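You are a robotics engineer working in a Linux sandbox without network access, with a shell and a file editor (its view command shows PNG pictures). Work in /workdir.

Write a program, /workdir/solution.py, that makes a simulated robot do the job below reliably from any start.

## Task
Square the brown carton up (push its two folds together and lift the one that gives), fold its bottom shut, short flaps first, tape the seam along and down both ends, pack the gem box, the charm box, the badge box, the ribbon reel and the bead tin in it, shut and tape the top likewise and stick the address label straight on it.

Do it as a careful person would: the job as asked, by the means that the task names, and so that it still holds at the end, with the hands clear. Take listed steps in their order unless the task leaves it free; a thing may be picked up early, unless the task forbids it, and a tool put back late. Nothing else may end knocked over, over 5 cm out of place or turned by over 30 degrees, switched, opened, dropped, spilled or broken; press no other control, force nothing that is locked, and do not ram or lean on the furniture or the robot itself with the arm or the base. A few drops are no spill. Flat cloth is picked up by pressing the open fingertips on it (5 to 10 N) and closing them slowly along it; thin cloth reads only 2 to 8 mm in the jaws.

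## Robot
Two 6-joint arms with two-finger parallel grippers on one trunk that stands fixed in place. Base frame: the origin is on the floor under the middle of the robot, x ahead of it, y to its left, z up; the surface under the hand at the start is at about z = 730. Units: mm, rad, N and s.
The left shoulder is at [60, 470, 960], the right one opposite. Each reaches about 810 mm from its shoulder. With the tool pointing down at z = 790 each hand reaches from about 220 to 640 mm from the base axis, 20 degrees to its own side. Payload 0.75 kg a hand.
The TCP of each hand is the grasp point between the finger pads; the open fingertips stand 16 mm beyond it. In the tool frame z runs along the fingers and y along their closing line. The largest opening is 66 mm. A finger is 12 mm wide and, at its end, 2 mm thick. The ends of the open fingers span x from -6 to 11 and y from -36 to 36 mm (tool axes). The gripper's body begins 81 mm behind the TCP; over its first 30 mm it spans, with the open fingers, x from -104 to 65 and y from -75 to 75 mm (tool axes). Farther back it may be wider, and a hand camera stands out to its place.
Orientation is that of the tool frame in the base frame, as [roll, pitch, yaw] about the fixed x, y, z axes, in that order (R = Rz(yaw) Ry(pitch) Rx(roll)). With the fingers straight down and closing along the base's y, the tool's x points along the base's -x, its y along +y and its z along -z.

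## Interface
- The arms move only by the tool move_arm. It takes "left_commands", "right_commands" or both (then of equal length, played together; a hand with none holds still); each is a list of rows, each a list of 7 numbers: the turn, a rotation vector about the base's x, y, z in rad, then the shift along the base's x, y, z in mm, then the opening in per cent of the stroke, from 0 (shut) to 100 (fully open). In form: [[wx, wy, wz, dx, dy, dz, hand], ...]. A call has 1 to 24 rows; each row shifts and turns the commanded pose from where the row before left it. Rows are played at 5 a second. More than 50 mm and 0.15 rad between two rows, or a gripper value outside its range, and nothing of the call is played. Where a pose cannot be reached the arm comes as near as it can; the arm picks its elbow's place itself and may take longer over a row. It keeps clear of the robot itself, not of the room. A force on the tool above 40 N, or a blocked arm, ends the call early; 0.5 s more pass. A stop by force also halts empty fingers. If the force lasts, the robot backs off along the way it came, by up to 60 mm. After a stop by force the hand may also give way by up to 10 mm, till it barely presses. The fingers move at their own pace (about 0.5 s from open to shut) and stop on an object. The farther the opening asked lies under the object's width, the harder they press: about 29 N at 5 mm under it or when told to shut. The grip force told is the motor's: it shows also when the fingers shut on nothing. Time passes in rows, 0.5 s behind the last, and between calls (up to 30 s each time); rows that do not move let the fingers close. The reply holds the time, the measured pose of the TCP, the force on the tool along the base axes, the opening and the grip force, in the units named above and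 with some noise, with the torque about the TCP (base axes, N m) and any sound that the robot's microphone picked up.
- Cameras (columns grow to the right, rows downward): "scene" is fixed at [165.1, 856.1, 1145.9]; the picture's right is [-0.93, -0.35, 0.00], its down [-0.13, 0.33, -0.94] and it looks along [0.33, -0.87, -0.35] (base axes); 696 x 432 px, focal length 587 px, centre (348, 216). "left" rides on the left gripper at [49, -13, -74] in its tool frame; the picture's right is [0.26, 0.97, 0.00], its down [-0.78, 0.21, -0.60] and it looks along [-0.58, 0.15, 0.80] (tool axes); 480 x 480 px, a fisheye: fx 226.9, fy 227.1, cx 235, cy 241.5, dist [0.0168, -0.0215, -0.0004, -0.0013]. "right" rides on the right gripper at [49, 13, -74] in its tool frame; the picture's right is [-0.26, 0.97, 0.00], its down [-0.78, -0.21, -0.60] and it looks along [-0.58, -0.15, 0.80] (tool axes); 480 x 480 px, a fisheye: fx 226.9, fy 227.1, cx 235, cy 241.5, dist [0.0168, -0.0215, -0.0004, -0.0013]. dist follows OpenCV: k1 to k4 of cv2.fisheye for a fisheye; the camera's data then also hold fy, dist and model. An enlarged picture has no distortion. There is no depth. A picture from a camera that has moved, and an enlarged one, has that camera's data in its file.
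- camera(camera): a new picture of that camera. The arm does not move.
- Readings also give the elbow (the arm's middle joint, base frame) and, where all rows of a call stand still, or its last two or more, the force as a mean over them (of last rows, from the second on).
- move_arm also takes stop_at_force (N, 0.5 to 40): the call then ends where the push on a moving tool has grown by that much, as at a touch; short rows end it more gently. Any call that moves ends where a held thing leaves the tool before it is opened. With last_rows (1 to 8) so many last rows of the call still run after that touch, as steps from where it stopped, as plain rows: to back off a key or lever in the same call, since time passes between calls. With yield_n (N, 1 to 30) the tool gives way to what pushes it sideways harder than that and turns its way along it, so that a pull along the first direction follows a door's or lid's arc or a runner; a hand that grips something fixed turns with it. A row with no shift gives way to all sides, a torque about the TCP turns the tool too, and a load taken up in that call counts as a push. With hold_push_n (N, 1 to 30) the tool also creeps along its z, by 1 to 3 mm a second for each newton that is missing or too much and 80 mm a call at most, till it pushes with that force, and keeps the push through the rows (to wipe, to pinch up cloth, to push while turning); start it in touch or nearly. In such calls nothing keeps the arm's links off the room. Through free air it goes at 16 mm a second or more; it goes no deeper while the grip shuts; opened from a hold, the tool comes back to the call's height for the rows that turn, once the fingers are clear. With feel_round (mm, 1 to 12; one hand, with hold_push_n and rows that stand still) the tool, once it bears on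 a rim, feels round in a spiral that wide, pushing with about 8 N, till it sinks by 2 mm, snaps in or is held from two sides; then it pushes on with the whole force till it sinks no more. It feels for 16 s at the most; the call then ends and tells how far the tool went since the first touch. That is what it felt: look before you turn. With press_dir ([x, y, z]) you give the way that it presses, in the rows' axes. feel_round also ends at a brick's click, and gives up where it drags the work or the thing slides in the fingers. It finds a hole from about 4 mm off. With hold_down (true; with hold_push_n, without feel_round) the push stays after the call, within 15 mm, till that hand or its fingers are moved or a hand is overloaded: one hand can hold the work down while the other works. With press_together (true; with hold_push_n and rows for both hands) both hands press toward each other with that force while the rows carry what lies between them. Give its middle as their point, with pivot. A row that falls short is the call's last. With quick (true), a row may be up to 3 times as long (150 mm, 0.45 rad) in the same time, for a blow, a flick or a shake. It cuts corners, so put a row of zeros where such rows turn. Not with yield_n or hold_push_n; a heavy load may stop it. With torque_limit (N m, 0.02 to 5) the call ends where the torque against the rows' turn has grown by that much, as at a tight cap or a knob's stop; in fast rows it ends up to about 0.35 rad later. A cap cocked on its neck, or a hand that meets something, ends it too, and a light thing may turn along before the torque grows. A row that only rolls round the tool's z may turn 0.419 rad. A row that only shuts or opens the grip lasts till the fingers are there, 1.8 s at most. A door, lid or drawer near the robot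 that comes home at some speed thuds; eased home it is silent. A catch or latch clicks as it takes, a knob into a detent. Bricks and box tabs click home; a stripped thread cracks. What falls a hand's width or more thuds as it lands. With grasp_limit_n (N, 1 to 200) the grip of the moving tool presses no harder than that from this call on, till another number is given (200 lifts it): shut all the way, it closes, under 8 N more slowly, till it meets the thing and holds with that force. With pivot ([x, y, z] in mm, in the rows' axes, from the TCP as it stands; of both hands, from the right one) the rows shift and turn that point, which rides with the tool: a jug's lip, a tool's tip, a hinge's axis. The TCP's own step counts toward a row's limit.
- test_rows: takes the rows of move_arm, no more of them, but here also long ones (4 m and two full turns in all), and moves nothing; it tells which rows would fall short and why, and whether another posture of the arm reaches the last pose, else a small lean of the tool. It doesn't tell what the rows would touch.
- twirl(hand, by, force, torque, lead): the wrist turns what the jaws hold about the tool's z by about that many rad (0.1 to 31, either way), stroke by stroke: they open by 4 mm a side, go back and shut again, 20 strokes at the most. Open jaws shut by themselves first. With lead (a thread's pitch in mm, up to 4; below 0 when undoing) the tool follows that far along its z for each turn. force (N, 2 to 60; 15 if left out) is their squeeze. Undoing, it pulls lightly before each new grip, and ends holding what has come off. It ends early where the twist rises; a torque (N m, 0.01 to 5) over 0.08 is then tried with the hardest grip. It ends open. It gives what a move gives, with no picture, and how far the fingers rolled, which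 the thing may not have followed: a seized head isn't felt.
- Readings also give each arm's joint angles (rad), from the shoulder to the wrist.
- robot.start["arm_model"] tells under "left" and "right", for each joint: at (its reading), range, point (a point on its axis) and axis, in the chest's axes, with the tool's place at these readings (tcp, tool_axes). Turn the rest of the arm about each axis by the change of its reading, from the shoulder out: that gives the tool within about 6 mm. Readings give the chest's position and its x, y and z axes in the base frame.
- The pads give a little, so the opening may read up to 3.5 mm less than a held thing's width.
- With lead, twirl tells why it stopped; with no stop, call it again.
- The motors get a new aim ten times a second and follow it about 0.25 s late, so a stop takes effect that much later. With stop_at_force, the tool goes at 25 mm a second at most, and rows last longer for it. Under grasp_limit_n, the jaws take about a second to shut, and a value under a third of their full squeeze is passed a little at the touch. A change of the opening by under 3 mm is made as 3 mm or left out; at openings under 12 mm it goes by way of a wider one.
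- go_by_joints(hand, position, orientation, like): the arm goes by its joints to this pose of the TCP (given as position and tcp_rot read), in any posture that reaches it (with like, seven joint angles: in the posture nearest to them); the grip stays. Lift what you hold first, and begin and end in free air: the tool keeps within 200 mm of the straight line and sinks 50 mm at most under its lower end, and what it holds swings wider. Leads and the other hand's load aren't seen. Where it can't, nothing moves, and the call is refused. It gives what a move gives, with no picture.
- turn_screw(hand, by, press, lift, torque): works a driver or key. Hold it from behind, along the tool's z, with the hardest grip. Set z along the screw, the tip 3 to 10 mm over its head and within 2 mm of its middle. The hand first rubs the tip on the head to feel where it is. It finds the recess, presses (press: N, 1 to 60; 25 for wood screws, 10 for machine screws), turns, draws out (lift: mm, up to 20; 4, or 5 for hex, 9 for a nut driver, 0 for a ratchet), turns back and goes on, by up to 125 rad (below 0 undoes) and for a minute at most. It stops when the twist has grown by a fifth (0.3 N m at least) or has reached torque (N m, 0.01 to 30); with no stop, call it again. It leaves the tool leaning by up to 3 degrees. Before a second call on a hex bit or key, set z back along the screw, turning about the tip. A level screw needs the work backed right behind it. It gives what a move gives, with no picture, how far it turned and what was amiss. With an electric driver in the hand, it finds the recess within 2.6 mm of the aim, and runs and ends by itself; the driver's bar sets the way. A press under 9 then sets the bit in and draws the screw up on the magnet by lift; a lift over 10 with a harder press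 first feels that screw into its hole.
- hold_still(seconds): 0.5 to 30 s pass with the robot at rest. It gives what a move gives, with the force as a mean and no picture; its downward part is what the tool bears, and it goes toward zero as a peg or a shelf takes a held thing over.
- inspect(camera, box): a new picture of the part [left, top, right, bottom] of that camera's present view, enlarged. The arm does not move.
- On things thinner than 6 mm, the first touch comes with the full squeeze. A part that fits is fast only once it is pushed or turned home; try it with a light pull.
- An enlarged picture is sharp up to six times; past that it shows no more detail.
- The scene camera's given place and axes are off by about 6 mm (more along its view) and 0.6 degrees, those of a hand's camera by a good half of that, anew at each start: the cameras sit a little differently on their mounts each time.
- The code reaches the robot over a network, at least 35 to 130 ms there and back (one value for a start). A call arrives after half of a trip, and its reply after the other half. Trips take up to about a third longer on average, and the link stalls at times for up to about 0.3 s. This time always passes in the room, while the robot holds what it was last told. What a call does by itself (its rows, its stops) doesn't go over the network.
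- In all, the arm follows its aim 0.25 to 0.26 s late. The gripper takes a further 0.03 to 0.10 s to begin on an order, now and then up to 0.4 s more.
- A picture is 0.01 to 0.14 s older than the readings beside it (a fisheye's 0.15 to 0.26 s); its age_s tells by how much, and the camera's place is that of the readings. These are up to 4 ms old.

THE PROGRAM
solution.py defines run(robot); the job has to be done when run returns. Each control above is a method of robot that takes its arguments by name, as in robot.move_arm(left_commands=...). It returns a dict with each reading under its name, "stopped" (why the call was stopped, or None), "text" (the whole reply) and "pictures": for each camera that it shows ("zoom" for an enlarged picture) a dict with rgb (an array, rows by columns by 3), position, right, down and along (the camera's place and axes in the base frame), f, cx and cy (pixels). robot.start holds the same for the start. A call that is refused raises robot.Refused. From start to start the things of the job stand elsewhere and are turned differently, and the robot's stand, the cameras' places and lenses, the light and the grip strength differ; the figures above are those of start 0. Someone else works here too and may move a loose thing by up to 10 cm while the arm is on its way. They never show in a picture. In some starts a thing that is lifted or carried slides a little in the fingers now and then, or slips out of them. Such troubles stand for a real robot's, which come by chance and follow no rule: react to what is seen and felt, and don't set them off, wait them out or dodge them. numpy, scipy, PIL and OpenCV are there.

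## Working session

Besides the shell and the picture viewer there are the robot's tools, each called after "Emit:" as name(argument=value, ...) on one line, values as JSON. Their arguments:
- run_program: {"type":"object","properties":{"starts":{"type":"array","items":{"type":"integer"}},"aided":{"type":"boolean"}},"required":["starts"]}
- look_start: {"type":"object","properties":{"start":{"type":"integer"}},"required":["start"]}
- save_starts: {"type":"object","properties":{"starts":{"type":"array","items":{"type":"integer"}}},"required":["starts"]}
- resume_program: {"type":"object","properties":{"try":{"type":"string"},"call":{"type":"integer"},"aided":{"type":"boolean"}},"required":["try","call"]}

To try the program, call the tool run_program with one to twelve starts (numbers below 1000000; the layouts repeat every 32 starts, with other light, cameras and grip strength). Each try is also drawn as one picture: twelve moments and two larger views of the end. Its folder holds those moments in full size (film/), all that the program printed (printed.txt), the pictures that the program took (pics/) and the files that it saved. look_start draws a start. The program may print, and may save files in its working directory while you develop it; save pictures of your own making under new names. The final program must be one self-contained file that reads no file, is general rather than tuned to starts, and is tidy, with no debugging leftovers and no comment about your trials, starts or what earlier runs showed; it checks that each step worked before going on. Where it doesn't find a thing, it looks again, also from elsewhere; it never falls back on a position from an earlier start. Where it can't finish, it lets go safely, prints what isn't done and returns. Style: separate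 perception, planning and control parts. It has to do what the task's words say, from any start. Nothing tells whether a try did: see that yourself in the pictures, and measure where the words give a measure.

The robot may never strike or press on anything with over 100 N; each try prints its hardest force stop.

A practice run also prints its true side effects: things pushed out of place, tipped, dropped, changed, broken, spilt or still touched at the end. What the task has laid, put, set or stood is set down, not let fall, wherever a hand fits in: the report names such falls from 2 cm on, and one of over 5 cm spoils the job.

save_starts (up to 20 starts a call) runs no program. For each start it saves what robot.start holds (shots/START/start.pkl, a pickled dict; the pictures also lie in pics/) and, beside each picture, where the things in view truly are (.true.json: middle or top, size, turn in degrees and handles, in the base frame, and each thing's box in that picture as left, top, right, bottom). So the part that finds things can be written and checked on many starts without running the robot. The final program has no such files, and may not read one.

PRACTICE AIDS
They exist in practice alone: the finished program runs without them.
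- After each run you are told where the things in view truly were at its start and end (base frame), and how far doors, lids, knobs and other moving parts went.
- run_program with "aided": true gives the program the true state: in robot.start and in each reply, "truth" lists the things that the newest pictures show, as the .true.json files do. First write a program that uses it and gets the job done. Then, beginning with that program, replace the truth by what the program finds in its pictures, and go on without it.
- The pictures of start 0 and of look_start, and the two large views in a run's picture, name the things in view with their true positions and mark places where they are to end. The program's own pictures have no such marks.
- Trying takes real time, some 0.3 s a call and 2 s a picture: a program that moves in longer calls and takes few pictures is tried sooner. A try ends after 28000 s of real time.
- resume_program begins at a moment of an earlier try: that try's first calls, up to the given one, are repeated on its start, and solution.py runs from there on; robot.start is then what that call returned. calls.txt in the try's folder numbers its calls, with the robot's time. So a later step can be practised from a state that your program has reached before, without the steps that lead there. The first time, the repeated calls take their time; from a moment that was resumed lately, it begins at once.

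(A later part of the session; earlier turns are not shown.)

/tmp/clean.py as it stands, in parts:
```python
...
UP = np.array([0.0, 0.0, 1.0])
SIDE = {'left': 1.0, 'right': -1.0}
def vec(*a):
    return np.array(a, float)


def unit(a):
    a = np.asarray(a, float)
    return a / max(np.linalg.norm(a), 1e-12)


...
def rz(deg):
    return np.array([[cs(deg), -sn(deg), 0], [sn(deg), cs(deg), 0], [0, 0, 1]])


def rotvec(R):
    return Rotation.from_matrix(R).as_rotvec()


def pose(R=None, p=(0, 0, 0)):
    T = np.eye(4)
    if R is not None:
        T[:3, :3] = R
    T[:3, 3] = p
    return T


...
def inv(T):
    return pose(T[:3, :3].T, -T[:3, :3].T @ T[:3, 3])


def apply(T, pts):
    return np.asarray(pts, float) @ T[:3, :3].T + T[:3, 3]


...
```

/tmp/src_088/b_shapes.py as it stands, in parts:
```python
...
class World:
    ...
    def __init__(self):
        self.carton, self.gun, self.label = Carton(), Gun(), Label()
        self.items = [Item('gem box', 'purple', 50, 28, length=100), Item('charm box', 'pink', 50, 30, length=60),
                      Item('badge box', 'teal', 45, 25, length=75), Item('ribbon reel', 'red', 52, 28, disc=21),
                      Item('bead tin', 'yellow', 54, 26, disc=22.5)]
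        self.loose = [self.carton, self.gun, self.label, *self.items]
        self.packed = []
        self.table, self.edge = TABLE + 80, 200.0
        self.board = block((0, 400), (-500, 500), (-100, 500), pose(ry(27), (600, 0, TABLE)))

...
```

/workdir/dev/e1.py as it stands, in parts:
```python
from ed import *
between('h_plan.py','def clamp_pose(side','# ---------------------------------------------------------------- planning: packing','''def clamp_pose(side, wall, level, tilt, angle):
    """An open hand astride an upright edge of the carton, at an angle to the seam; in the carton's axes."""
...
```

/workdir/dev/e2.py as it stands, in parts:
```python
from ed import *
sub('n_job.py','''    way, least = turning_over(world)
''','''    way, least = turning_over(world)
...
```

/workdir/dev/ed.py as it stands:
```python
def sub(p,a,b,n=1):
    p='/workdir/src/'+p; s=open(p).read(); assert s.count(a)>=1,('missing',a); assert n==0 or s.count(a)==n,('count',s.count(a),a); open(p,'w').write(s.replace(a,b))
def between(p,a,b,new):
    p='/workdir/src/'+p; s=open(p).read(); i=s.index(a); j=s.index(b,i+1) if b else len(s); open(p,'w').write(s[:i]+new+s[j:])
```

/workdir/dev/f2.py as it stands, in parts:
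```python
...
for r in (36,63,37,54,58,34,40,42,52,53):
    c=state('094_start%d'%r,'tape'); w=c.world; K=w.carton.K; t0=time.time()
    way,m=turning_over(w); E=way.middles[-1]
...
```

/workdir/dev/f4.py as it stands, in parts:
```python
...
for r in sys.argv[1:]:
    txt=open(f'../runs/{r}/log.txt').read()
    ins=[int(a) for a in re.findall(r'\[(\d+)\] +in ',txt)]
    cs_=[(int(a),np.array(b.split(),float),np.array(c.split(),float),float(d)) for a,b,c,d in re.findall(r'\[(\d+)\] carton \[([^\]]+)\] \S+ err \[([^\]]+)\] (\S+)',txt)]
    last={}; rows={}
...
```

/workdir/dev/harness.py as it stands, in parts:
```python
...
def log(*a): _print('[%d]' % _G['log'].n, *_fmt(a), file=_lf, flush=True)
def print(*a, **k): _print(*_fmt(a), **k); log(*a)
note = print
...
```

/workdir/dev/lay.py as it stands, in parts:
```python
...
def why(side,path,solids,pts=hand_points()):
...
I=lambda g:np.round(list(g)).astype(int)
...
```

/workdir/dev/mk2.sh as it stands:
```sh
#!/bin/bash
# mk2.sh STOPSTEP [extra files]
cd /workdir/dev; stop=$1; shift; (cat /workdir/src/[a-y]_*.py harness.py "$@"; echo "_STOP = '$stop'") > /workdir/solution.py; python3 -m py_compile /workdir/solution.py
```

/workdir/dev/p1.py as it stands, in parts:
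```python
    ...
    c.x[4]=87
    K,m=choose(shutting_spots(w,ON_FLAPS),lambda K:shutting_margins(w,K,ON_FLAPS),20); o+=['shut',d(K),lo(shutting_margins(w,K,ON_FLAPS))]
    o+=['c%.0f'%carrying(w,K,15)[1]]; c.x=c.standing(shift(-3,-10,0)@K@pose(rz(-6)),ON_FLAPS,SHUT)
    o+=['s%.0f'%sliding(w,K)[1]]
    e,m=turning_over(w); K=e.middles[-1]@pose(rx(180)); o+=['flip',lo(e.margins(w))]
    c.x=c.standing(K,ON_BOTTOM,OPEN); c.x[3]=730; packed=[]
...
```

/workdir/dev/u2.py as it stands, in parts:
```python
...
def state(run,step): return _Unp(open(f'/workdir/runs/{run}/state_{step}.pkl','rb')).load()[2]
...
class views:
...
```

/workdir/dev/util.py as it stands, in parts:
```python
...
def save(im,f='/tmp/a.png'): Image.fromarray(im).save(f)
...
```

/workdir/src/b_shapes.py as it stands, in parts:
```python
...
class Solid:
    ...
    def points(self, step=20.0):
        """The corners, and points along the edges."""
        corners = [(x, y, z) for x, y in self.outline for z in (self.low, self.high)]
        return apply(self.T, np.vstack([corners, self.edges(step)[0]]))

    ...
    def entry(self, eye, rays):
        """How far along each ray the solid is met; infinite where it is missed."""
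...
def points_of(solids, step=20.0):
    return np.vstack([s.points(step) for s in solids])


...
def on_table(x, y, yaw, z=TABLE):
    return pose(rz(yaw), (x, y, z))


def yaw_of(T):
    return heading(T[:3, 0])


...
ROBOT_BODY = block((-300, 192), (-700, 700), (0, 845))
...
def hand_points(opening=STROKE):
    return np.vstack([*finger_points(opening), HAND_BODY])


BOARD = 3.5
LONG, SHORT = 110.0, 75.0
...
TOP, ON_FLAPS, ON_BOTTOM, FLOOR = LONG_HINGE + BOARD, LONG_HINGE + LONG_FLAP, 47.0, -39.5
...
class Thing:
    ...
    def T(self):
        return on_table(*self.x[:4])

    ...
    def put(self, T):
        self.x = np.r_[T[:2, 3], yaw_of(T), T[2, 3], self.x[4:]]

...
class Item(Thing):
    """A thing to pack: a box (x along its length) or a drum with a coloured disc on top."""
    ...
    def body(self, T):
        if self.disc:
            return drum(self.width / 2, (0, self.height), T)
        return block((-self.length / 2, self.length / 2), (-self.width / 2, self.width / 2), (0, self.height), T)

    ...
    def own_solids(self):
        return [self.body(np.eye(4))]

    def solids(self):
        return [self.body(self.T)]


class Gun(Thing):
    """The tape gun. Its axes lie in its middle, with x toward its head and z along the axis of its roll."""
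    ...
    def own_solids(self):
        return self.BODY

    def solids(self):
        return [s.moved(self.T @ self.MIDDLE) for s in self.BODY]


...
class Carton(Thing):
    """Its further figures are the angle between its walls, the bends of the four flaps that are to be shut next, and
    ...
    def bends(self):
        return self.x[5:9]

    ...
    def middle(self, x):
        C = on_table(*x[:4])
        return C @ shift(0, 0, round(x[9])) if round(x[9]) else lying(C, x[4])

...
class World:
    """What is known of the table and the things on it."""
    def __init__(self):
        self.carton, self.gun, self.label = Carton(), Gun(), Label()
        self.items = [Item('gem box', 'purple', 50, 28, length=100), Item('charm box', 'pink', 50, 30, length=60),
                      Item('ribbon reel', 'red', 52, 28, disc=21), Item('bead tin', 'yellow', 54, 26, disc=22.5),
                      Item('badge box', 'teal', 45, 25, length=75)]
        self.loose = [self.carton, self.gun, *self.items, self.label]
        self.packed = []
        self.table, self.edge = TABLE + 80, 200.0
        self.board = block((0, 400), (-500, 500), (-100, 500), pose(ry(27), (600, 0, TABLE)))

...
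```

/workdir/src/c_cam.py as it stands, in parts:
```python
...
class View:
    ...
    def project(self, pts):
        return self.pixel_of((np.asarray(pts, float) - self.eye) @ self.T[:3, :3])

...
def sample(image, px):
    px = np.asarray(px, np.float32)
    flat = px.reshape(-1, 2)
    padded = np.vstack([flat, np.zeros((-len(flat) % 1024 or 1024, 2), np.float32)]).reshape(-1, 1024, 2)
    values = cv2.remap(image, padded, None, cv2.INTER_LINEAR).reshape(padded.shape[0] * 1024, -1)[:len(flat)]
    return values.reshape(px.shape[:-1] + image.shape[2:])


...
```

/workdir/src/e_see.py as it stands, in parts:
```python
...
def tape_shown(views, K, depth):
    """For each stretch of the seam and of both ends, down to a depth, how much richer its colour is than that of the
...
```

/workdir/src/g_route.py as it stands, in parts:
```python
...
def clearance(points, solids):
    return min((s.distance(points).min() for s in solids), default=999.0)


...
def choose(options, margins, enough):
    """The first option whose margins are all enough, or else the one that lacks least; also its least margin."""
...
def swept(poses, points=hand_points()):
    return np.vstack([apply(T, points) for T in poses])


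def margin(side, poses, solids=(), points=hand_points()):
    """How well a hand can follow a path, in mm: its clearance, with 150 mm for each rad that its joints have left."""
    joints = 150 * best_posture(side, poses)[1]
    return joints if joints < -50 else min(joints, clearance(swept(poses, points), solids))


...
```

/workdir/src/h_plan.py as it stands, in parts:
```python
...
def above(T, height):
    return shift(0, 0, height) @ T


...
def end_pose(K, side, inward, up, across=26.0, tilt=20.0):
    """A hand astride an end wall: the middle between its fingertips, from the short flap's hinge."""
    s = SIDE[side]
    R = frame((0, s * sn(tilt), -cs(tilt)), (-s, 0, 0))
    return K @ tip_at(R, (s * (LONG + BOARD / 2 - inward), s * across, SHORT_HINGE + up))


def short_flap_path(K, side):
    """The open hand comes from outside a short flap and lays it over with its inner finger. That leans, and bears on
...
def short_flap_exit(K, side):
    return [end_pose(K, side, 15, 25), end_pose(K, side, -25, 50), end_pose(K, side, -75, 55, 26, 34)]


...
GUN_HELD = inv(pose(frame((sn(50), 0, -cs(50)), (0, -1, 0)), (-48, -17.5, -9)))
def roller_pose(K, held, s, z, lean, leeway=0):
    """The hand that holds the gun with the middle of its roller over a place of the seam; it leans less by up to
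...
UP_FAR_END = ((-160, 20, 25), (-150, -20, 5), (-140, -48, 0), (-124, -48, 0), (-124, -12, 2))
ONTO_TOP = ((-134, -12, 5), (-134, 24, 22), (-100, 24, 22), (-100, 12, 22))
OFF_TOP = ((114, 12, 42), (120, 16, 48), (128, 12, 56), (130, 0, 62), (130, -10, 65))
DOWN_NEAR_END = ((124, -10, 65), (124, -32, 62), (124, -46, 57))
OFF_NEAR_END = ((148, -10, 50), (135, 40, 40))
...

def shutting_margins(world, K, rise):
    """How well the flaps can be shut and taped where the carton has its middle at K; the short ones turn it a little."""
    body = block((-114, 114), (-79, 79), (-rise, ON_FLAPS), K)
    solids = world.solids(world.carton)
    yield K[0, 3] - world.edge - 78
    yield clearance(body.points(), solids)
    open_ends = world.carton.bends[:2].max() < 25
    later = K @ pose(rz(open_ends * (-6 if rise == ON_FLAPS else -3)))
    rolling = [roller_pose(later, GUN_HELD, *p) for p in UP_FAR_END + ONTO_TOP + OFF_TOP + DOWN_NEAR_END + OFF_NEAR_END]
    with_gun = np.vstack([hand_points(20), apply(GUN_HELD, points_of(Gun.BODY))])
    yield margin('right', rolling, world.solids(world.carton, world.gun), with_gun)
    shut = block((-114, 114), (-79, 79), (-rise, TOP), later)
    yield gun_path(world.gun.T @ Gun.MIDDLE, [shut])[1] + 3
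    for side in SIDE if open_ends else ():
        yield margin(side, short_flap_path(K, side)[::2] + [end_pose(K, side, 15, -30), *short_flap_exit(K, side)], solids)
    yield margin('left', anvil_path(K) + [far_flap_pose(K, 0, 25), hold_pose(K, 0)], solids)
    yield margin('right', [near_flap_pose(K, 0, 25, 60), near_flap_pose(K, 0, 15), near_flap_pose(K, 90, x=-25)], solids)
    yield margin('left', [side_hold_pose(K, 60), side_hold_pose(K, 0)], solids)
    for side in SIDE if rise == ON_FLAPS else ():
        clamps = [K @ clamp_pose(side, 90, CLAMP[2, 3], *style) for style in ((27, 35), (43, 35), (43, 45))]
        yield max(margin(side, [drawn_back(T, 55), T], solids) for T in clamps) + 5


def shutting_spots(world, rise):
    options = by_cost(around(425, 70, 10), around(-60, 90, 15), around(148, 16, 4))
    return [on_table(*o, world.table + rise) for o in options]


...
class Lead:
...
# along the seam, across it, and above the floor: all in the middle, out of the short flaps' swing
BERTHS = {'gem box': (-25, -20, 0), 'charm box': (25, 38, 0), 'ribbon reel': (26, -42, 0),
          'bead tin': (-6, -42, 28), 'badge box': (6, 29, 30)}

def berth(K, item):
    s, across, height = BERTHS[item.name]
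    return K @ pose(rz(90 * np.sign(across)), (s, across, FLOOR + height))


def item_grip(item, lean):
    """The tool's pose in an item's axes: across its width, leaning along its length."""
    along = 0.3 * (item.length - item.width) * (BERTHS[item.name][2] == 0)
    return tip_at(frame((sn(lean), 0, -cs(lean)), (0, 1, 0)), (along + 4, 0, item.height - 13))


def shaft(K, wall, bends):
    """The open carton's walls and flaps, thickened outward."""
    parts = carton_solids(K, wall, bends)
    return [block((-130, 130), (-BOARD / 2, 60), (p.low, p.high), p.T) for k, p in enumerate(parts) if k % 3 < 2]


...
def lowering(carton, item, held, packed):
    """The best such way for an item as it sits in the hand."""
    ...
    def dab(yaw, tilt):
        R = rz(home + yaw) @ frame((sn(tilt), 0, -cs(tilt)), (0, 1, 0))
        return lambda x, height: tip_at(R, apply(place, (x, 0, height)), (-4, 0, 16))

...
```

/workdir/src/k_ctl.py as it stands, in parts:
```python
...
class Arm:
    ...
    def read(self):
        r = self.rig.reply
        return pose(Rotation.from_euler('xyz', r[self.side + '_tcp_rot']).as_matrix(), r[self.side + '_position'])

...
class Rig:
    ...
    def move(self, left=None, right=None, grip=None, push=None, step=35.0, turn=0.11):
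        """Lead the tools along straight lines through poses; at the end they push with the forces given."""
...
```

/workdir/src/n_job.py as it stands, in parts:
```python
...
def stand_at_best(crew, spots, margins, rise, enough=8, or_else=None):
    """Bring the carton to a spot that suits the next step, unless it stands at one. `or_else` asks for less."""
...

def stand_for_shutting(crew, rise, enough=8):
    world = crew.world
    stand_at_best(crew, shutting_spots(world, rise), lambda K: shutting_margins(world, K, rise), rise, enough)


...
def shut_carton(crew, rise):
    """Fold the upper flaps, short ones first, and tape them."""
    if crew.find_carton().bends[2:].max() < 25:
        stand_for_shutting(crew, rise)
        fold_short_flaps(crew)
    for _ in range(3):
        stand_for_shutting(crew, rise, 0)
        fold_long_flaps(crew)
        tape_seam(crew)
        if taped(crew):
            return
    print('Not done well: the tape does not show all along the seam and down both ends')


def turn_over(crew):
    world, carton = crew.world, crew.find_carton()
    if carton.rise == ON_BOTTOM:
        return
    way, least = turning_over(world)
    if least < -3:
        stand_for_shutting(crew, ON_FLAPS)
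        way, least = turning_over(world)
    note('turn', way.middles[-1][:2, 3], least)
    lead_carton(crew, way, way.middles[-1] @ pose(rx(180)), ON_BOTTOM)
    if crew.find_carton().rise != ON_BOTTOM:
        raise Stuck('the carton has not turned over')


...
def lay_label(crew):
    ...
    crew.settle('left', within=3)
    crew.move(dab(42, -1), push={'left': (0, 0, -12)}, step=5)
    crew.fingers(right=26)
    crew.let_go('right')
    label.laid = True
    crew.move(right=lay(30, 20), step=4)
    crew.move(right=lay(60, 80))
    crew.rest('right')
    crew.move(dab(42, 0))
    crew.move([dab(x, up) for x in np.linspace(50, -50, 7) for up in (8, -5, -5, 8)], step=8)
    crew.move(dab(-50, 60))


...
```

```bash
cd /workdir/dev; cat > f5.py <<'E'
exec(open("lay.py").read())
c=state('094_start42','pack'); w=c.world
print(w.edge,w.gun.x,w.label.x,w.board.T[:3,3],w.board.outline)
for o in ((415,0,152),(405,0,152),(395,0,156),(405,-15,152),(385,-15,152),(405,15,156),(425,-15,156),(465,-90,148),(445,-45,152)):
    K=on_table(*o,w.table+ON_BOTTOM); print(o,I(shutting_margins(w,K,ON_BOTTOM)))
K=on_table(415,0,152,w.table+ON_BOTTOM); so=w.solids(w.carton)
for side in SIDE: why(side,short_flap_path(K, side)[::2] + [end_pose(K, side, 15, -30), *short_flap_exit(K, side)], so)
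c=state('094_start58','pack'); w=c.world
print(w.edge,w.gun.x,w.label.x,w.board.T[:3,3],w.board.outline)
E
python3 f5.py
```

```text
249.0 [ 459. -178.    1.  727.] [ 514. -347.   18.  727.] [637.   0. 730.] [[  -3. -117.]
 [ 300. -117.]
 [ 300.  340.]
 [  -3.  340.]]
(415, 0, 152) [88 -9 12 48 23 11 29 35 69]
(405, 0, 152) [78 -5  8 43 23 19 31 32 67]
(395, 0, 156) [68  0 -2 41 23 17 32 35 54]
(405, -15, 152) [ 78 -17   8  30  23  28  34  30  65]
(385, -15, 152) [58 -2 -3 20 20 33 25 26 60]
(405, 15, 156) [78 10  3 59 23  0 40 38 58]
(425, -15, 156) [ 98 -21  14  41  23   3  43  41  60]
(465, -90, 148) [138   0  19  13  14  13  37  35  36]
(445, -45, 152) [118 -28  19  25  43  14  37  35  66]
   left 82 s0=23 s0=42 s0=55 s0=64 s0=69 s0=72 s0=63 s0=71 s0=50 s0=23
   right 11 reach=34 reach=53 reach=34 reach=31 reach=37 reach=42 reach=35 reach=30 reach=11 reach=34
241.0 [ 461. -194.   -5.  728.] [ 546. -358.   24.  729.] [606.   0. 730.] [[ -3. -43.]
 [300. -43.]
 [300. 365.]
 [ -3. 365.]]
```

```bash
cd /workdir/dev; cat > f5.py <<'E'
exec(open("lay.py").read())
c=state('094_start42','pack'); w=c.world
with_gun = np.vstack([hand_points(20), apply(GUN_HELD, points_of(Gun.BODY))])
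for o in ((375,-10,156),(365,-15,152),(385,5,152),(395,15,152),(405,20,152)):
    K=on_table(*o,w.table+ON_BOTTOM); print(o,I(shutting_margins(w,K,ON_BOTTOM)))
    for lee in (0,12):
        why('right',[roller_pose(K@pose(rz(-3)), GUN_HELD, *p,lee) for p in UP_FAR_END + ONTO_TOP + OFF_TOP + DOWN_NEAR_END + OFF_NEAR_END],w.solids(w.carton,w.gun),with_gun)
E
python3 f5.py
```

```text
(375, -10, 156) [ 48   5 -10  23  17  38  12  29  48]
   right 42 sing=76 reach=81 reach=82 reach=89 reach=82 reach=85 sing=82 sing=83 sing=78 s0=29 s0=25 s0=15 s0=-1 s0=-8 s0=-3 s0=-6 s0=-10 s0=-1 s0=33
   right 42 sing=76 reach=81 reach=82 reach=89 reach=82 reach=85 sing=82 sing=83 sing=78 s0=29 s0=25 s0=15 s0=-1 s0=-8 s0=-3 s0=-6 s0=-10 s0=-1 s0=33
(365, -15, 152) [ 38  16 -13  17  17  31   9  21  55]
   right 18 sing=77 sing=89 sing=87 sing=83 sing=94 sing=89 sing=82 sing=85 sing=80 s0=26 s0=19 s0=9 s0=-3 s0=-13 s0=-8 s0=-7 s0=-11 s0=-6 s0=27
   right 18 sing=77 sing=89 sing=87 sing=83 sing=94 sing=89 sing=82 sing=85 sing=80 s0=26 s0=19 s0=9 s0=-3 s0=-13 s0=-8 s0=-7 s0=-11 s0=-6 s0=27
(385, 5, 152) [58 11 -3 37 20 31 25 28 63]
   right 2 sing=83 reach=77 s1=79 reach=86 reach=78 reach=80 sing=89 sing=91 sing=86 s0=35 s0=28 reach=16 reach=7 hi1=2 reach=6 s0=-1 s0=-3 s0=3 reach=30
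   right 8 sing=83 reach=77 s1=79 reach=86 reach=78 reach=80 sing=89 sing=91 sing=86 s0=35 s0=28 reach=16 s0=8 s0=8 reach=10 s0=-1 s0=-3 s0=3 reach=30
(395, 15, 152) [   68    13 -1350    51    23    17    30    32    66]
   right -1350 reach=85 reach=64 reach=66 reach=72 reach=64 reach=67 reach=82 reach=86 sing=90 reach=36 reach=24 reach=8 X
   right 8 reach=85 reach=64 reach=66 reach=72 reach=64 reach=67 reach=82 reach=86 sing=90 reach=36 reach=24 reach=9 reach=8 reach=10 reach=8 s0=6 s0=2 s0=7 reach=21
(405, 20, 152) [   78    13 -1350    60    23     6    26    35    69]
   right -1350 reach=75 reach=54 reach=56 reach=62 reach=54 reach=57 reach=73 reach=77 reach=81 reach=32 reach=19 reach=4 X
   right 8 reach=75 reach=54 reach=56 reach=62 reach=54 reach=57 reach=73 reach=77 reach=81 reach=32 reach=19 reach=8 reach=9 reach=9 reach=9 reach=10 s0=8 reach=9 reach=16
```

```bash
cd /workdir/dev; cat > e3.py <<'E'
from ed import *
sub('h_plan.py','''def shutting_margins(world, K, rise):''','''def shutting_margins(world, K, rise, open_ends):''')
sub('h_plan.py','''    yield clearance(body.points(), solids)
    open_ends = world.carton.bends[:2].max() < 25
''','''    yield clearance(body.points(), solids) - 4 * open_ends
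''')
sub('h_plan.py','''roller_pose(later, GUN_HELD, *p) for p''','''roller_pose(later, GUN_HELD, *p, 6) for p''')
sub('h_plan.py','''BERTHS = {'gem box': (-25, -20, 0), 'charm box': (25, 38, 0), 'ribbon reel': (26, -42, 0),
          'bead tin': (-6, -42, 28), 'badge box': (6, 29, 30)}''','''BERTHS = {'gem box': (-24, -20, 0), 'badge box': (27, -31, 0), 'ribbon reel': (25, 43, 0),
          'bead tin': (-6, -42, 28), 'charm box': (2, 29, 29)}''')
sub('b_shapes.py','''Item('charm box', 'pink', 50, 30, length=60),
''','''Item('badge box', 'teal', 45, 25, length=75),
''')
sub('b_shapes.py','''                      Item('badge box', 'teal', 45, 25, length=75)]''','''                      Item('charm box', 'pink', 50, 30, length=60)]''')
sub('n_job.py','''def stand_for_shutting(crew, rise, enough=8):
    world = crew.world
    stand_at_best(crew, shutting_spots(world, rise), lambda K: shutting_margins(world, K, rise), rise, enough)''','''def stand_for_shutting(crew, rise, open_ends=True):
    margins = lambda K: shutting_margins(crew.world, K, rise, open_ends)
    stand_at_best(crew, shutting_spots(crew.world, rise), margins, rise, 8 if open_ends else -2)''')
sub('n_job.py','stand_for_shutting(crew, rise, 0)','stand_for_shutting(crew, rise, False)')
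sub('n_job.py','''        stand_for_shutting(crew, ON_FLAPS)
        way, least''','''        stand_for_shutting(crew, ON_FLAPS, False)
        way, least''')
E
python3 e3.py; sed -i 's/shutting_margins(w,K,ON_FLAPS)/shutting_margins(w,K,ON_FLAPS,True)/g; s/shutting_margins(w,K,ON_BOTTOM)/shutting_margins(w,K,ON_BOTTOM,True)/g; s/e.margins(w)/e.margins()/' p1.py; grep -h " tape " ../runs/094_*/log.txt | grep -v == | cut -c1-110 | sed 's/ \+/ /g' | wc -l; for r in 34 36 37 40 42 52 53 54 58 63; do echo $r; grep -h "   tape " ../runs/094_start$r/log.txt | sed 's/ \+/ /g'; done
```

```text
79
34
[277] tape + + + + + + + + + + + + ? + + + + 126 119 118 112
[283] tape + + + + + + + + + + + + ? + + + + 134 129 132 128
[648] tape + + + + + + + + + + + + + + + 129 133
36
[279] tape + + + + + + + + + + + + + + + + 103 125 123 124 121
[285] tape + + + + + + + + + + + + + + + + 112 135 134 135 134
37
[281] tape + + + + + + + + + + + + + + + + + 103 100 100 102
[287] tape + + + + + + + + + + + + + + + + + 111 107 111 106
[362] tape + + + + + + + + + + + + + + + + + 104 97 100 97
[368] tape + + + + + + + + + + + + + + + + + 112 106 112 108
[454] tape + + + + + + + + + + + + + + + + + 95 91 85 84
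[460] tape + + + + + + + + + + + + + + + + + 102 95 101 99
40
[272] tape + + + + + + + + + + + + + + + + + 132 128 130 129
[630] tape + + + + + + + + + + + + + + + 136 140
42
[283] tape + + + + + + + + + + + + + + + + + 141 139 139 134
52
[275] tape + + + + + + + + + + + + + + + + + 125 119 122 124
[281] tape + + + + + + + + + + + + + + + + + 125 119 122 124
[668] tape 64 + + + + + + + + + + + + + + 117 121
[674] tape 64 + + + + + + + + + + + + + + 117 121
[748] tape 72 + + + + + + + + + + + + + + 121 122
[754] tape 72 + + + + + + + + + + + + + + 121 122
[828] tape 59 + + + + + + + + + + + + + + 115 118
[834] tape 59 + + + + + + + + + + + + + + 115 118
53
[280] tape + + + + + + + + + + + + + + + + + 116 117 120 121
[286] tape + + + + + + + + + + + + + + + + + 124 130 133 126
[674] tape + + + + + + + + + + + + + + + 110 119
[680] tape + + + + + + + + + + + + + + + 110 119
[759] tape + + + + + + + + + + + + + + + 115 120
[765] tape + + + + + + + + + + + + + + + 115 120
54
[284] tape + + + + + + + + + + + + + + + + + 112 112 108 110
[290] tape + + + + + + + + + + + + + + + + + 123 122 125 121
58
[298] tape + + + + + + + + + + + + + + + + + 131 128 132 127
[660] tape + + + + + + + + + + + + + + + 130 134
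63
[278] tape + + + + + + + + + + + + + + + + + 107 111 108 116
[284] tape + + + + + + + + + + + + + + + + + 131 122 129 127
```

```bash
cd /workdir/dev; cat > f6.py <<'E'
from u2 import *
ims=[]
for r,ns in (('094_start37',(281,287,454)),('094_start52',(668,674)),('094_start53',(674,)),('094_start34',(277,283))):
    V=views(r); txt=open(f'../runs/{r}/log.txt').read()
    cs_=[(int(a),np.array(b.split(),float)) for a,b in re.findall(r'\[(\d+)\] carton \[([^\]]+)\]',txt)]
    for n in ns:
        x=[c for c in cs_ if c[0]<=n][-1][1]; K=Carton().middle(x); v=V[n]
        c=v.project(apply(K,(-110,0,25))).astype(int); c=np.clip(c,70,410)
        im=cv2.resize(v.rgb[c[1]-70:c[1]+70,c[0]-70:c[0]+70],None,fx=2.6,fy=2.6,interpolation=cv2.INTER_CUBIC)
        im=np.clip(im*1.6,0,255).astype(np.uint8)
        cv2.putText(im,'%s %d'%(r[-2:],n),(5,20),0,0.7,(255,255,0),2); ims.append(im)
save(tile(ims,4))
E
python3 f6.py
```

```text
(no output)
```

View /tmp/a.png

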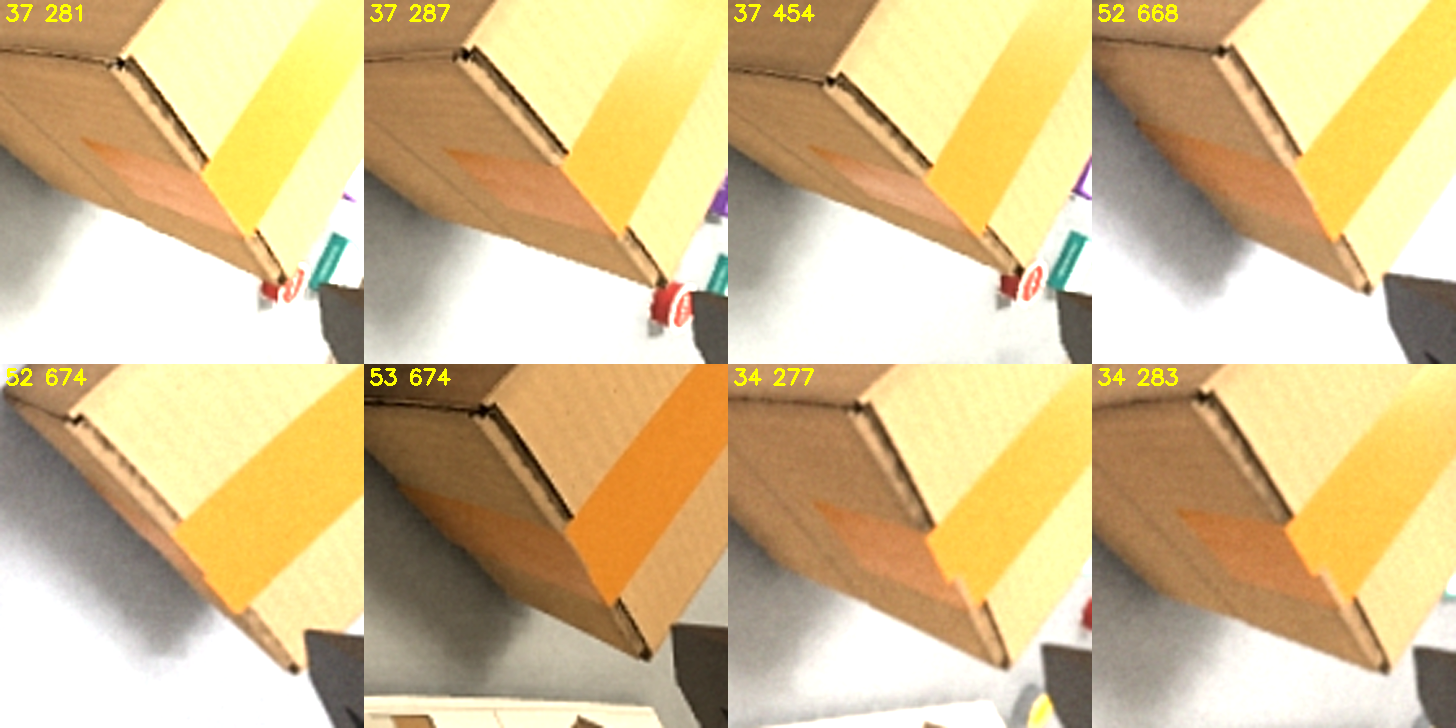

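```bash
cd /workdir/dev; sed -n '/^class View/,/^def find_edges/p' ../src/c_cam.py | sed -n '/def colours/,/def flattened/p'; cat > f7.py <<'E'
from u2 import *
def shown(views,K,depth,feat,off=0,tape=(10,13,16),card=(42,48,54)):
    stretches = [((s, 0, TOP), UP) for s in np.linspace(-96, 96, 13)]
    stretches += [((end * (LONG + BOARD), 0, TOP - z), vec(end, 0, 0)) for end in (1, -1) for z in np.arange(16, depth, 10)]
    across = np.outer([tape, np.negative(tape), card, np.negative(card)], (0, 1, 0))
    found, F = [], [feat(v) for v in views]
    for point, normal in stretches:
        pts, ratios = apply(K, point + across), []
        for v, f in zip(views, F):
            px, rays = v.project(pts), pts - v.eye
            hidden = any((s.entry(v.eye, rays) < 1).any() for s in v.screens)
            if not hidden and sample(v.free, px).min() > 0.5 and unit(rays[0]) @ K[:3, :3] @ normal < -0.12:
                rich = np.median(sample(f, px).reshape(4, 3), 1)
                ratios.append(rich[:2].min() - rich[2:].mean())
        found.append(max(ratios, default=np.inf))
    return np.array(found)
def rg(v):
    a=cv2.GaussianBlur(v.rgb.astype(np.float32),(0,0),0.7)+5; return np.log(a[...,0]/a[...,1])
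for r in sys.argv[1:]:
    V=views(r); txt=open(f'../runs/{r}/log.txt').read()
    cs_=[(int(a),np.array(b.split(),float)) for a,b in re.findall(r'\[(\d+)\] carton \[([^\]]+)\]',txt)]
    for n in map(int,re.findall(r'\[(\d+)\] +tape ',txt)):
        c=[c for c in cs_ if c[0]<=n][-1]
        if n-c[0]>9: continue
        x=c[1]; K=Carton().middle(x); vs=[V[k] for k in V if c[0]<k<=n]; d=30 if x[9]<100 else 50
        a=shown(vs,K,d,rg)*100; b=shown(vs,K,d,rg,tape=(36,39,42),card=(52,56,60))*100; m=(len(a)-13)//2
        f=lambda a:'%3.0f..%3.0f'%(a.min(),a[np.isfinite(a)].max()) if np.isfinite(a).any() else '?'
        print(r[-2:],n,'top',f(a[:13]),'near',f(a[13:13+m]),'far',f(a[13+m:]),' | bare',f(b[:13]),f(b[13:13+m]),f(b[13+m:]))
E
python3 f7.py 094_start{34,36,37,40,42,52,53,54,58,63}
```

```text
    def colours(self):
        """Brightness, and the colour as a complex number: its angle is the hue, its size the saturation."""
        r, g, b = cv2.split(cv2.GaussianBlur(self.rgb.astype(np.float32), (0, 0), 0.6) / self.white.astype(np.float32))
        total = r + g + b + 30
        return (r + g + b) / 3, (2 * r - g - b + 1.732j * (g - b)).astype(np.complex64) / total

    def tint(self, name):
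        """How much each pixel has of a colour, from 0 to 1."""
        if name != self.tinted[0]:
            bright, colour = self.colours
            if name == 'white':
                plain = cv2.morphologyEx(bright, cv2.MORPH_CLOSE, np.ones((5, 5)))
                tint = plain / np.percentile(plain[self.free > 0], 97) * np.clip(1.2 - 3 * np.abs(colour), 0, 1)
            else:
                hue, saturation, leeway, most = COLOURS[name]
                c = colour * np.exp(-1j * math.radians(hue)) / saturation
                astray = np.abs(c.imag) - 0.1 - sn(leeway) * c.real
                tint = np.clip(c.real, 0, 3) * np.clip(1 - 5 * astray, 0, 1) * np.clip(4 * (most - c.real), 0, 1)
                if name == 'orange':
                    tint = np.clip(2.5 * tint - 1.5, 0, 1)
            self.tinted = name, tint.astype(np.float32)
        return self.tinted[1]


def sample(image, px):
    px = np.asarray(px, np.float32)
    flat = px.reshape(-1, 2)
    padded = np.vstack([flat, np.zeros((-len(flat) % 1024 or 1024, 2), np.float32)]).reshape(-1, 1024, 2)
    values = cv2.remap(image, padded, None, cv2.INTER_LINEAR).reshape(padded.shape[0] * 1024, -1)[:len(flat)]
    return values.reshape(px.shape[:-1] + image.shape[2:])


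def find_edges(image, px, normals, reach):
34 219 top ? near ? far ?  | bare ? ? ?
34 223 top ? near ? far ?  | bare ? ? ?
34 277 top  15.. 22 near  23.. 24 far   8..  9  | bare  -0..  0  -1.. -0  -1..  0
34 586 top  -0.. -0 near ? far ?  | bare  -0..  0 ? ?
34 590 top  -0.. -0 near ? far ?  | bare  -0..  0 ? ?
34 648 top  16.. 21 near  22.. 23 far  11.. 12  | bare  -1..  0  -0..  0  -0..  1
36 218 top ? near ? far ?  | bare ? ? ?
36 222 top ? near ? far ?  | bare ? ? ?
36 279 top  13.. 19 near   1.. 23 far  10.. 11  | bare  -1..  0  -1.. -0  -1.. -0
37 217 top ? near ? far ?  | bare ? ? ?
37 222 top ? near ? far ?  | bare ? ? ?
37 281 top  15.. 20 near  23.. 23 far   5..  6  | bare  -1..  0  -2..  0  -1..  0
37 299 top ? near ? far ?  | bare ? ? ?
37 304 top ? near ? far ?  | bare ? ? ?
37 362 top  14.. 21 near  23.. 24 far   5..  7  | bare  -1..  1  -2..  0   0..  1
37 380 top  20.. 20 near ? far ?  | bare  -0.. -0 ? ?
37 454 top  14.. 21 near  23.. 24 far   1..  4  | bare  -0..  0  -1..  1  -0..  1
40 214 top ? near ? far ?  | bare ? ? ?
40 218 top ? near ? far ?  | bare ? ? ?
40 272 top  17.. 23 near  22.. 23 far  11.. 13  | bare  -0..  0  -1.. -0  -1.. -0
40 568 top  -1.. -0 near ? far ?  | bare  -0.. -0 ? ?
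40 572 top  -1.. -0 near ? far ?  | bare  -0.. -0 ? ?
40 630 top  17.. 22 near  22.. 22 far  14.. 14  | bare  -0..  0  -0..  0  -1.. -1
42 220 top ? near ? far ?  | bare ? ? ?
42 225 top ? near ? far ?  | bare ? ? ?
42 283 top  15.. 20 near  22.. 24 far  13.. 14  | bare  -1..  0  -1..  0  -1..  0
52 218 top ? near ? far ?  | bare ? ? ?
52 222 top ? near ? far ?  | bare ? ? ?
52 275 top  16.. 19 near  22.. 24 far   8.. 11  | bare  -1..  0  -1..  0  -1.. -0
52 606 top  -1.. -0 near ? far ?  | bare  -0..  0 ?  -1.. -1
52 610 top  -1.. -0 near ? far ?  | bare  -0..  0 ?  -1.. -1
52 668 top  15.. 21 near  23.. 23 far   9..  9  | bare -24..  0  -1..  0  -1.. -0
52 690 top  21.. 22 near ? far ?  | bare  -0..  0 ? ?
52 694 top  21.. 22 near ? far ?  | bare  -0..  0 ? ?
52 748 top   0.. 21 near  23.. 24 far   9.. 11  | bare -15..  0  -1.. -0  -0.. -0
52 770 top  21.. 22 near ? far   8.. 10  | bare  -0..  0 ?   1..  1
52 774 top  21.. 22 near ? far   8.. 10  | bare  -0..  0 ?   1..  1
52 828 top  15.. 22 near  22.. 23 far   9.. 10  | bare -28..  0  -1.. -0  -2.. -1
53 219 top ? near ? far ?  | bare ? ? ?
53 223 top ? near ? far ?  | bare ? ? ?
53 280 top  16.. 23 near  23.. 23 far   9.. 11  | bare  -1..  0  -1.. -0  -2.. -0
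53 612 top ? near ? far ?  | bare ? ? ?
53 616 top ? near ? far ?  | bare ? ? ?
53 674 top  15.. 23 near  20.. 22 far   9.. 10  | bare  -3..  0  -1.. -1  -1.. -1
53 696 top ? near ? far ?  | bare ? ? ?
53 700 top ? near ? far ?  | bare ? ? ?
53 759 top  15.. 22 near  22.. 24 far   9.. 10  | bare  -4..  0  -1..  0  -0.. -0
54 220 top ? near ? far ?  | bare ? ? ?
54 224 top ? near ? far ?  | bare ? ? ?
54 284 top  14.. 21 near  23.. 24 far   7..  9  | bare  -1..  1  -1.. -0  -1.. -0
58 238 top ? near ? far ?  | bare ? ? ?
58 242 top ? near ? far ?  | bare ? ? ?
58 298 top  15.. 22 near  23.. 24 far  11.. 13  | bare  -1..  1  -1.. -0  -2.. -1
58 599 top  -2.. -2 near ? far ?  | bare  -2.. -2 ? ?
58 603 top  -2.. -2 near ? far ?  | bare  -2.. -2 ? ?
58 660 top  16.. 23 near  22.. 23 far  12.. 13  | bare  -1..  1  -0.. -0  -2..  0
63 216 top ? near ? far ?  | bare ? ? ?
63 220 top ? near ? far ?  | bare ? ? ?
63 278 top  15.. 23 near  23.. 24 far   6..  8  | bare  -0..  0  -1..  0  -2.. -0
```

```bash
cd /workdir/dev; cat > e4.py <<'E'
from ed import *
between('e_see.py','def tape_shown(','def seen_inside','''def tape_shown(views, K):
    """For each stretch of the seam and of both ends, how much redder it is than the card beside it; infinite for one
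    that no view shows."""
    stretches = [((s, 0, TOP), UP) for s in np.linspace(-90, 90, 11)]
    stretches += [((end * (LONG + BOARD), 0, TOP - z), vec(end, 0, 0)) for end in (1, -1) for z in (18, 28)]
    across = np.outer([(7, 10, 13), (-7, -10, -13), (42, 48, 54), (-42, -48, -54)], (0, 1, 0))
    logs = [np.log(cv2.GaussianBlur(v.rgb.astype(np.float32), (0, 0), 0.7) + 5) for v in views]
    found = []
    for point, normal in stretches:
        pts, seen = apply(K, point + across), []
        for v, image in zip(views, logs):
            px, rays = v.project(pts), pts - v.eye
            hidden = any((s.entry(v.eye, rays) < 1).any() for s in v.screens)
            if not hidden and sample(v.free, px).min() > 0.5 and unit(rays[0]) @ K[:3, :3] @ normal < -0.12:
                red = np.median((sample(image, px) @ (1, -1, 0)).reshape(4, 3), 1)
                seen.append(red[:2].min() - red[2:].mean())
        found.append(max(seen, default=np.inf))
    return np.array(found)


''')
between('n_job.py','        shown = tape_shown(','def shut_carton','''        shown = tape_shown(views, K)
        note('   tape', ' '.join('%.0f' % (100 * s) if s < 0.12 else '?' if s > 90 else '+' for s in shown))
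        if np.isfinite(shown).all() and shown.min() > 0.04:
            break
    return shown.min() > 0.025


''')
E
python3 e4.py; cat > f8.py <<'E'
exec(open("lay.py").read())
for r in (34,42,58):
    c=state('094_start%d'%r,'pack'); w=c.world; cart=w.carton; packed=[]; o=[]
    K,m=choose(shutting_spots(w,ON_BOTTOM),lambda K:shutting_margins(w,K,ON_BOTTOM,True),20); print(r,np.round(K[:2,3]),round(yaw_of(K)),I(shutting_margins(w,K,ON_BOTTOM,True)))
    for it in World().items:
        held=inv(item_grip(it,23)); way=lowering(cart,it,held,packed); walls=shaft(cart.K,cart.wall,cart.bends); hand=hand_points(it.width+8); body=apply(held,points_of(it.own_solids()))
        P=inv(berth(cart.K,it))@way[-1]@held
        print('  ',it.name,I([clearance(apply(way[-1],hand),walls),clearance(apply(way[-1],body),walls),clearance(apply(way[-1],hand),packed),clearance(swept(way[2:-1],hand),walls),clearance(swept(way[2:],body),packed),margin('left',way,[ROBOT_BODY])]),np.round(P[:3,3]),np.round(np.degrees(rotvec(P[:3,:3]))))
        it.put(berth(cart.K,it)); packed+=it.solids()
E
python3 f8.py
```

```text
34 [425. -60.] 148 [54 41 23 40 33 47 33 28 65]
   gem box [  6   5 999   8 999  26] [-0.  0. 16.] [ 0.  0. -0.]Traceback (most recent call last):
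  File "/workdir/dev/f8.py", line 9, in <module>
    it.put(berth(cart.K,it)); packed+=it.solids()
    ~~~~~~^^^^^^^^^^^^^^^^^^
  File "/workdir/src/b_shapes.py", line 147, in put
    self.x = np.r_[T[:2, 3], yaw_of(T), T[2, 3], self.x[4:]]
                                                 ~~~~~~^^^^
TypeError: 'NoneType' object is not subscriptable
```

```bash
cd /workdir/dev; sed -i 's/it.put(berth/it.x=np.zeros(4); it.put(berth/' f8.py; python3 f8.py
```

```text
34 [425. -60.] 148 [54 41 23 40 33 47 33 28 65]
   gem box [  6   5 999   8 999  26] [-0.  0. 16.] [ 0.  0. -0.]
   badge box [10  7  1  9  3 40] [-0. -0. 21.] [ 4. -5. -0.]
   ribbon reel [ 7  6 11  6  1 70] [-0.  0. 14.] [ 0. -5. -0.]
   bead tin [11  6 13 13  2 43] [-0.  0.  2.] [ 0.  0. -0.]
   charm box [ 8 16 18  7  3 70] [0. 0. 2.] [0. 0. 0.]
42 [395.  15.] 152 [68  9  2 51 23 17 30 32 66]
   gem box [  6   5 999   6 999  21] [ 0.  0. 16.] [ 0.  0. -0.]
   badge box [ 9  7  1  9  3 20] [ 0. -0. 21.] [ 4. -5. -0.]
   ribbon reel [ 7  6 11  7  1 34] [-0.  0. 19.] [-4. -5.  0.]
   bead tin [11  6 13 13  2 31] [-0.  0.  2.] [ 0.  0. -0.]
   charm box [14 13 21 11  3 43] [0. 0. 5.] [0. 5. 0.]
58 [405.   0.] 152 [86 10  8 45 25 19 31 33 67]
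   gem box [  7   5 999   7 999   5] [-0.  0. 20.] [ 0. -5.  0.]
   badge box [ 9  7  1  9  3 33] [ 0. -0. 21.] [ 4. -5. -0.]
   ribbon reel [ 7  6 11  7  1 39] [ 0.  0. 19.] [-4. -5.  0.]
   bead tin [11  6 13 13  2 25] [0. 0. 2.] [0. 0. 0.]
   charm box [14 13 21 11  3 38] [0. 0. 5.] [0. 5. 0.]
```

```bash
cd /workdir/dev; cat > e5.py <<'E'
from ed import *
sub('n_job.py','''    crew.move(dab(42, 0))
    crew.move([dab(x, up) for x in np.linspace(50, -50, 7) for up in (8, -5, -5, 8)], step=8)
    crew.move(dab(-50, 60))
''','''    for x in np.linspace(50, -50, 7):
        crew.move([above(crew.arm['left'].goal, 8), dab(x, 8), dab(x, 2)], step=10)
        crew.move([dab(x, -1)] * 2, push={'left': (0, 0, -8)})
    crew.move([dab(-50, 8), dab(-50, 60)], step=15)
''')
E
python3 e5.py; ./mk2.sh label; sort -k2 -n /tmp/mem.txt | tail -2; sort -k2 -n /tmp/mem.txt | head -1; ps aux | grep -c mem.txt
```

```text
15:00:18 1737 0.14
15:07:19 1737 0.84
15:38:21 330 0.06
1
```

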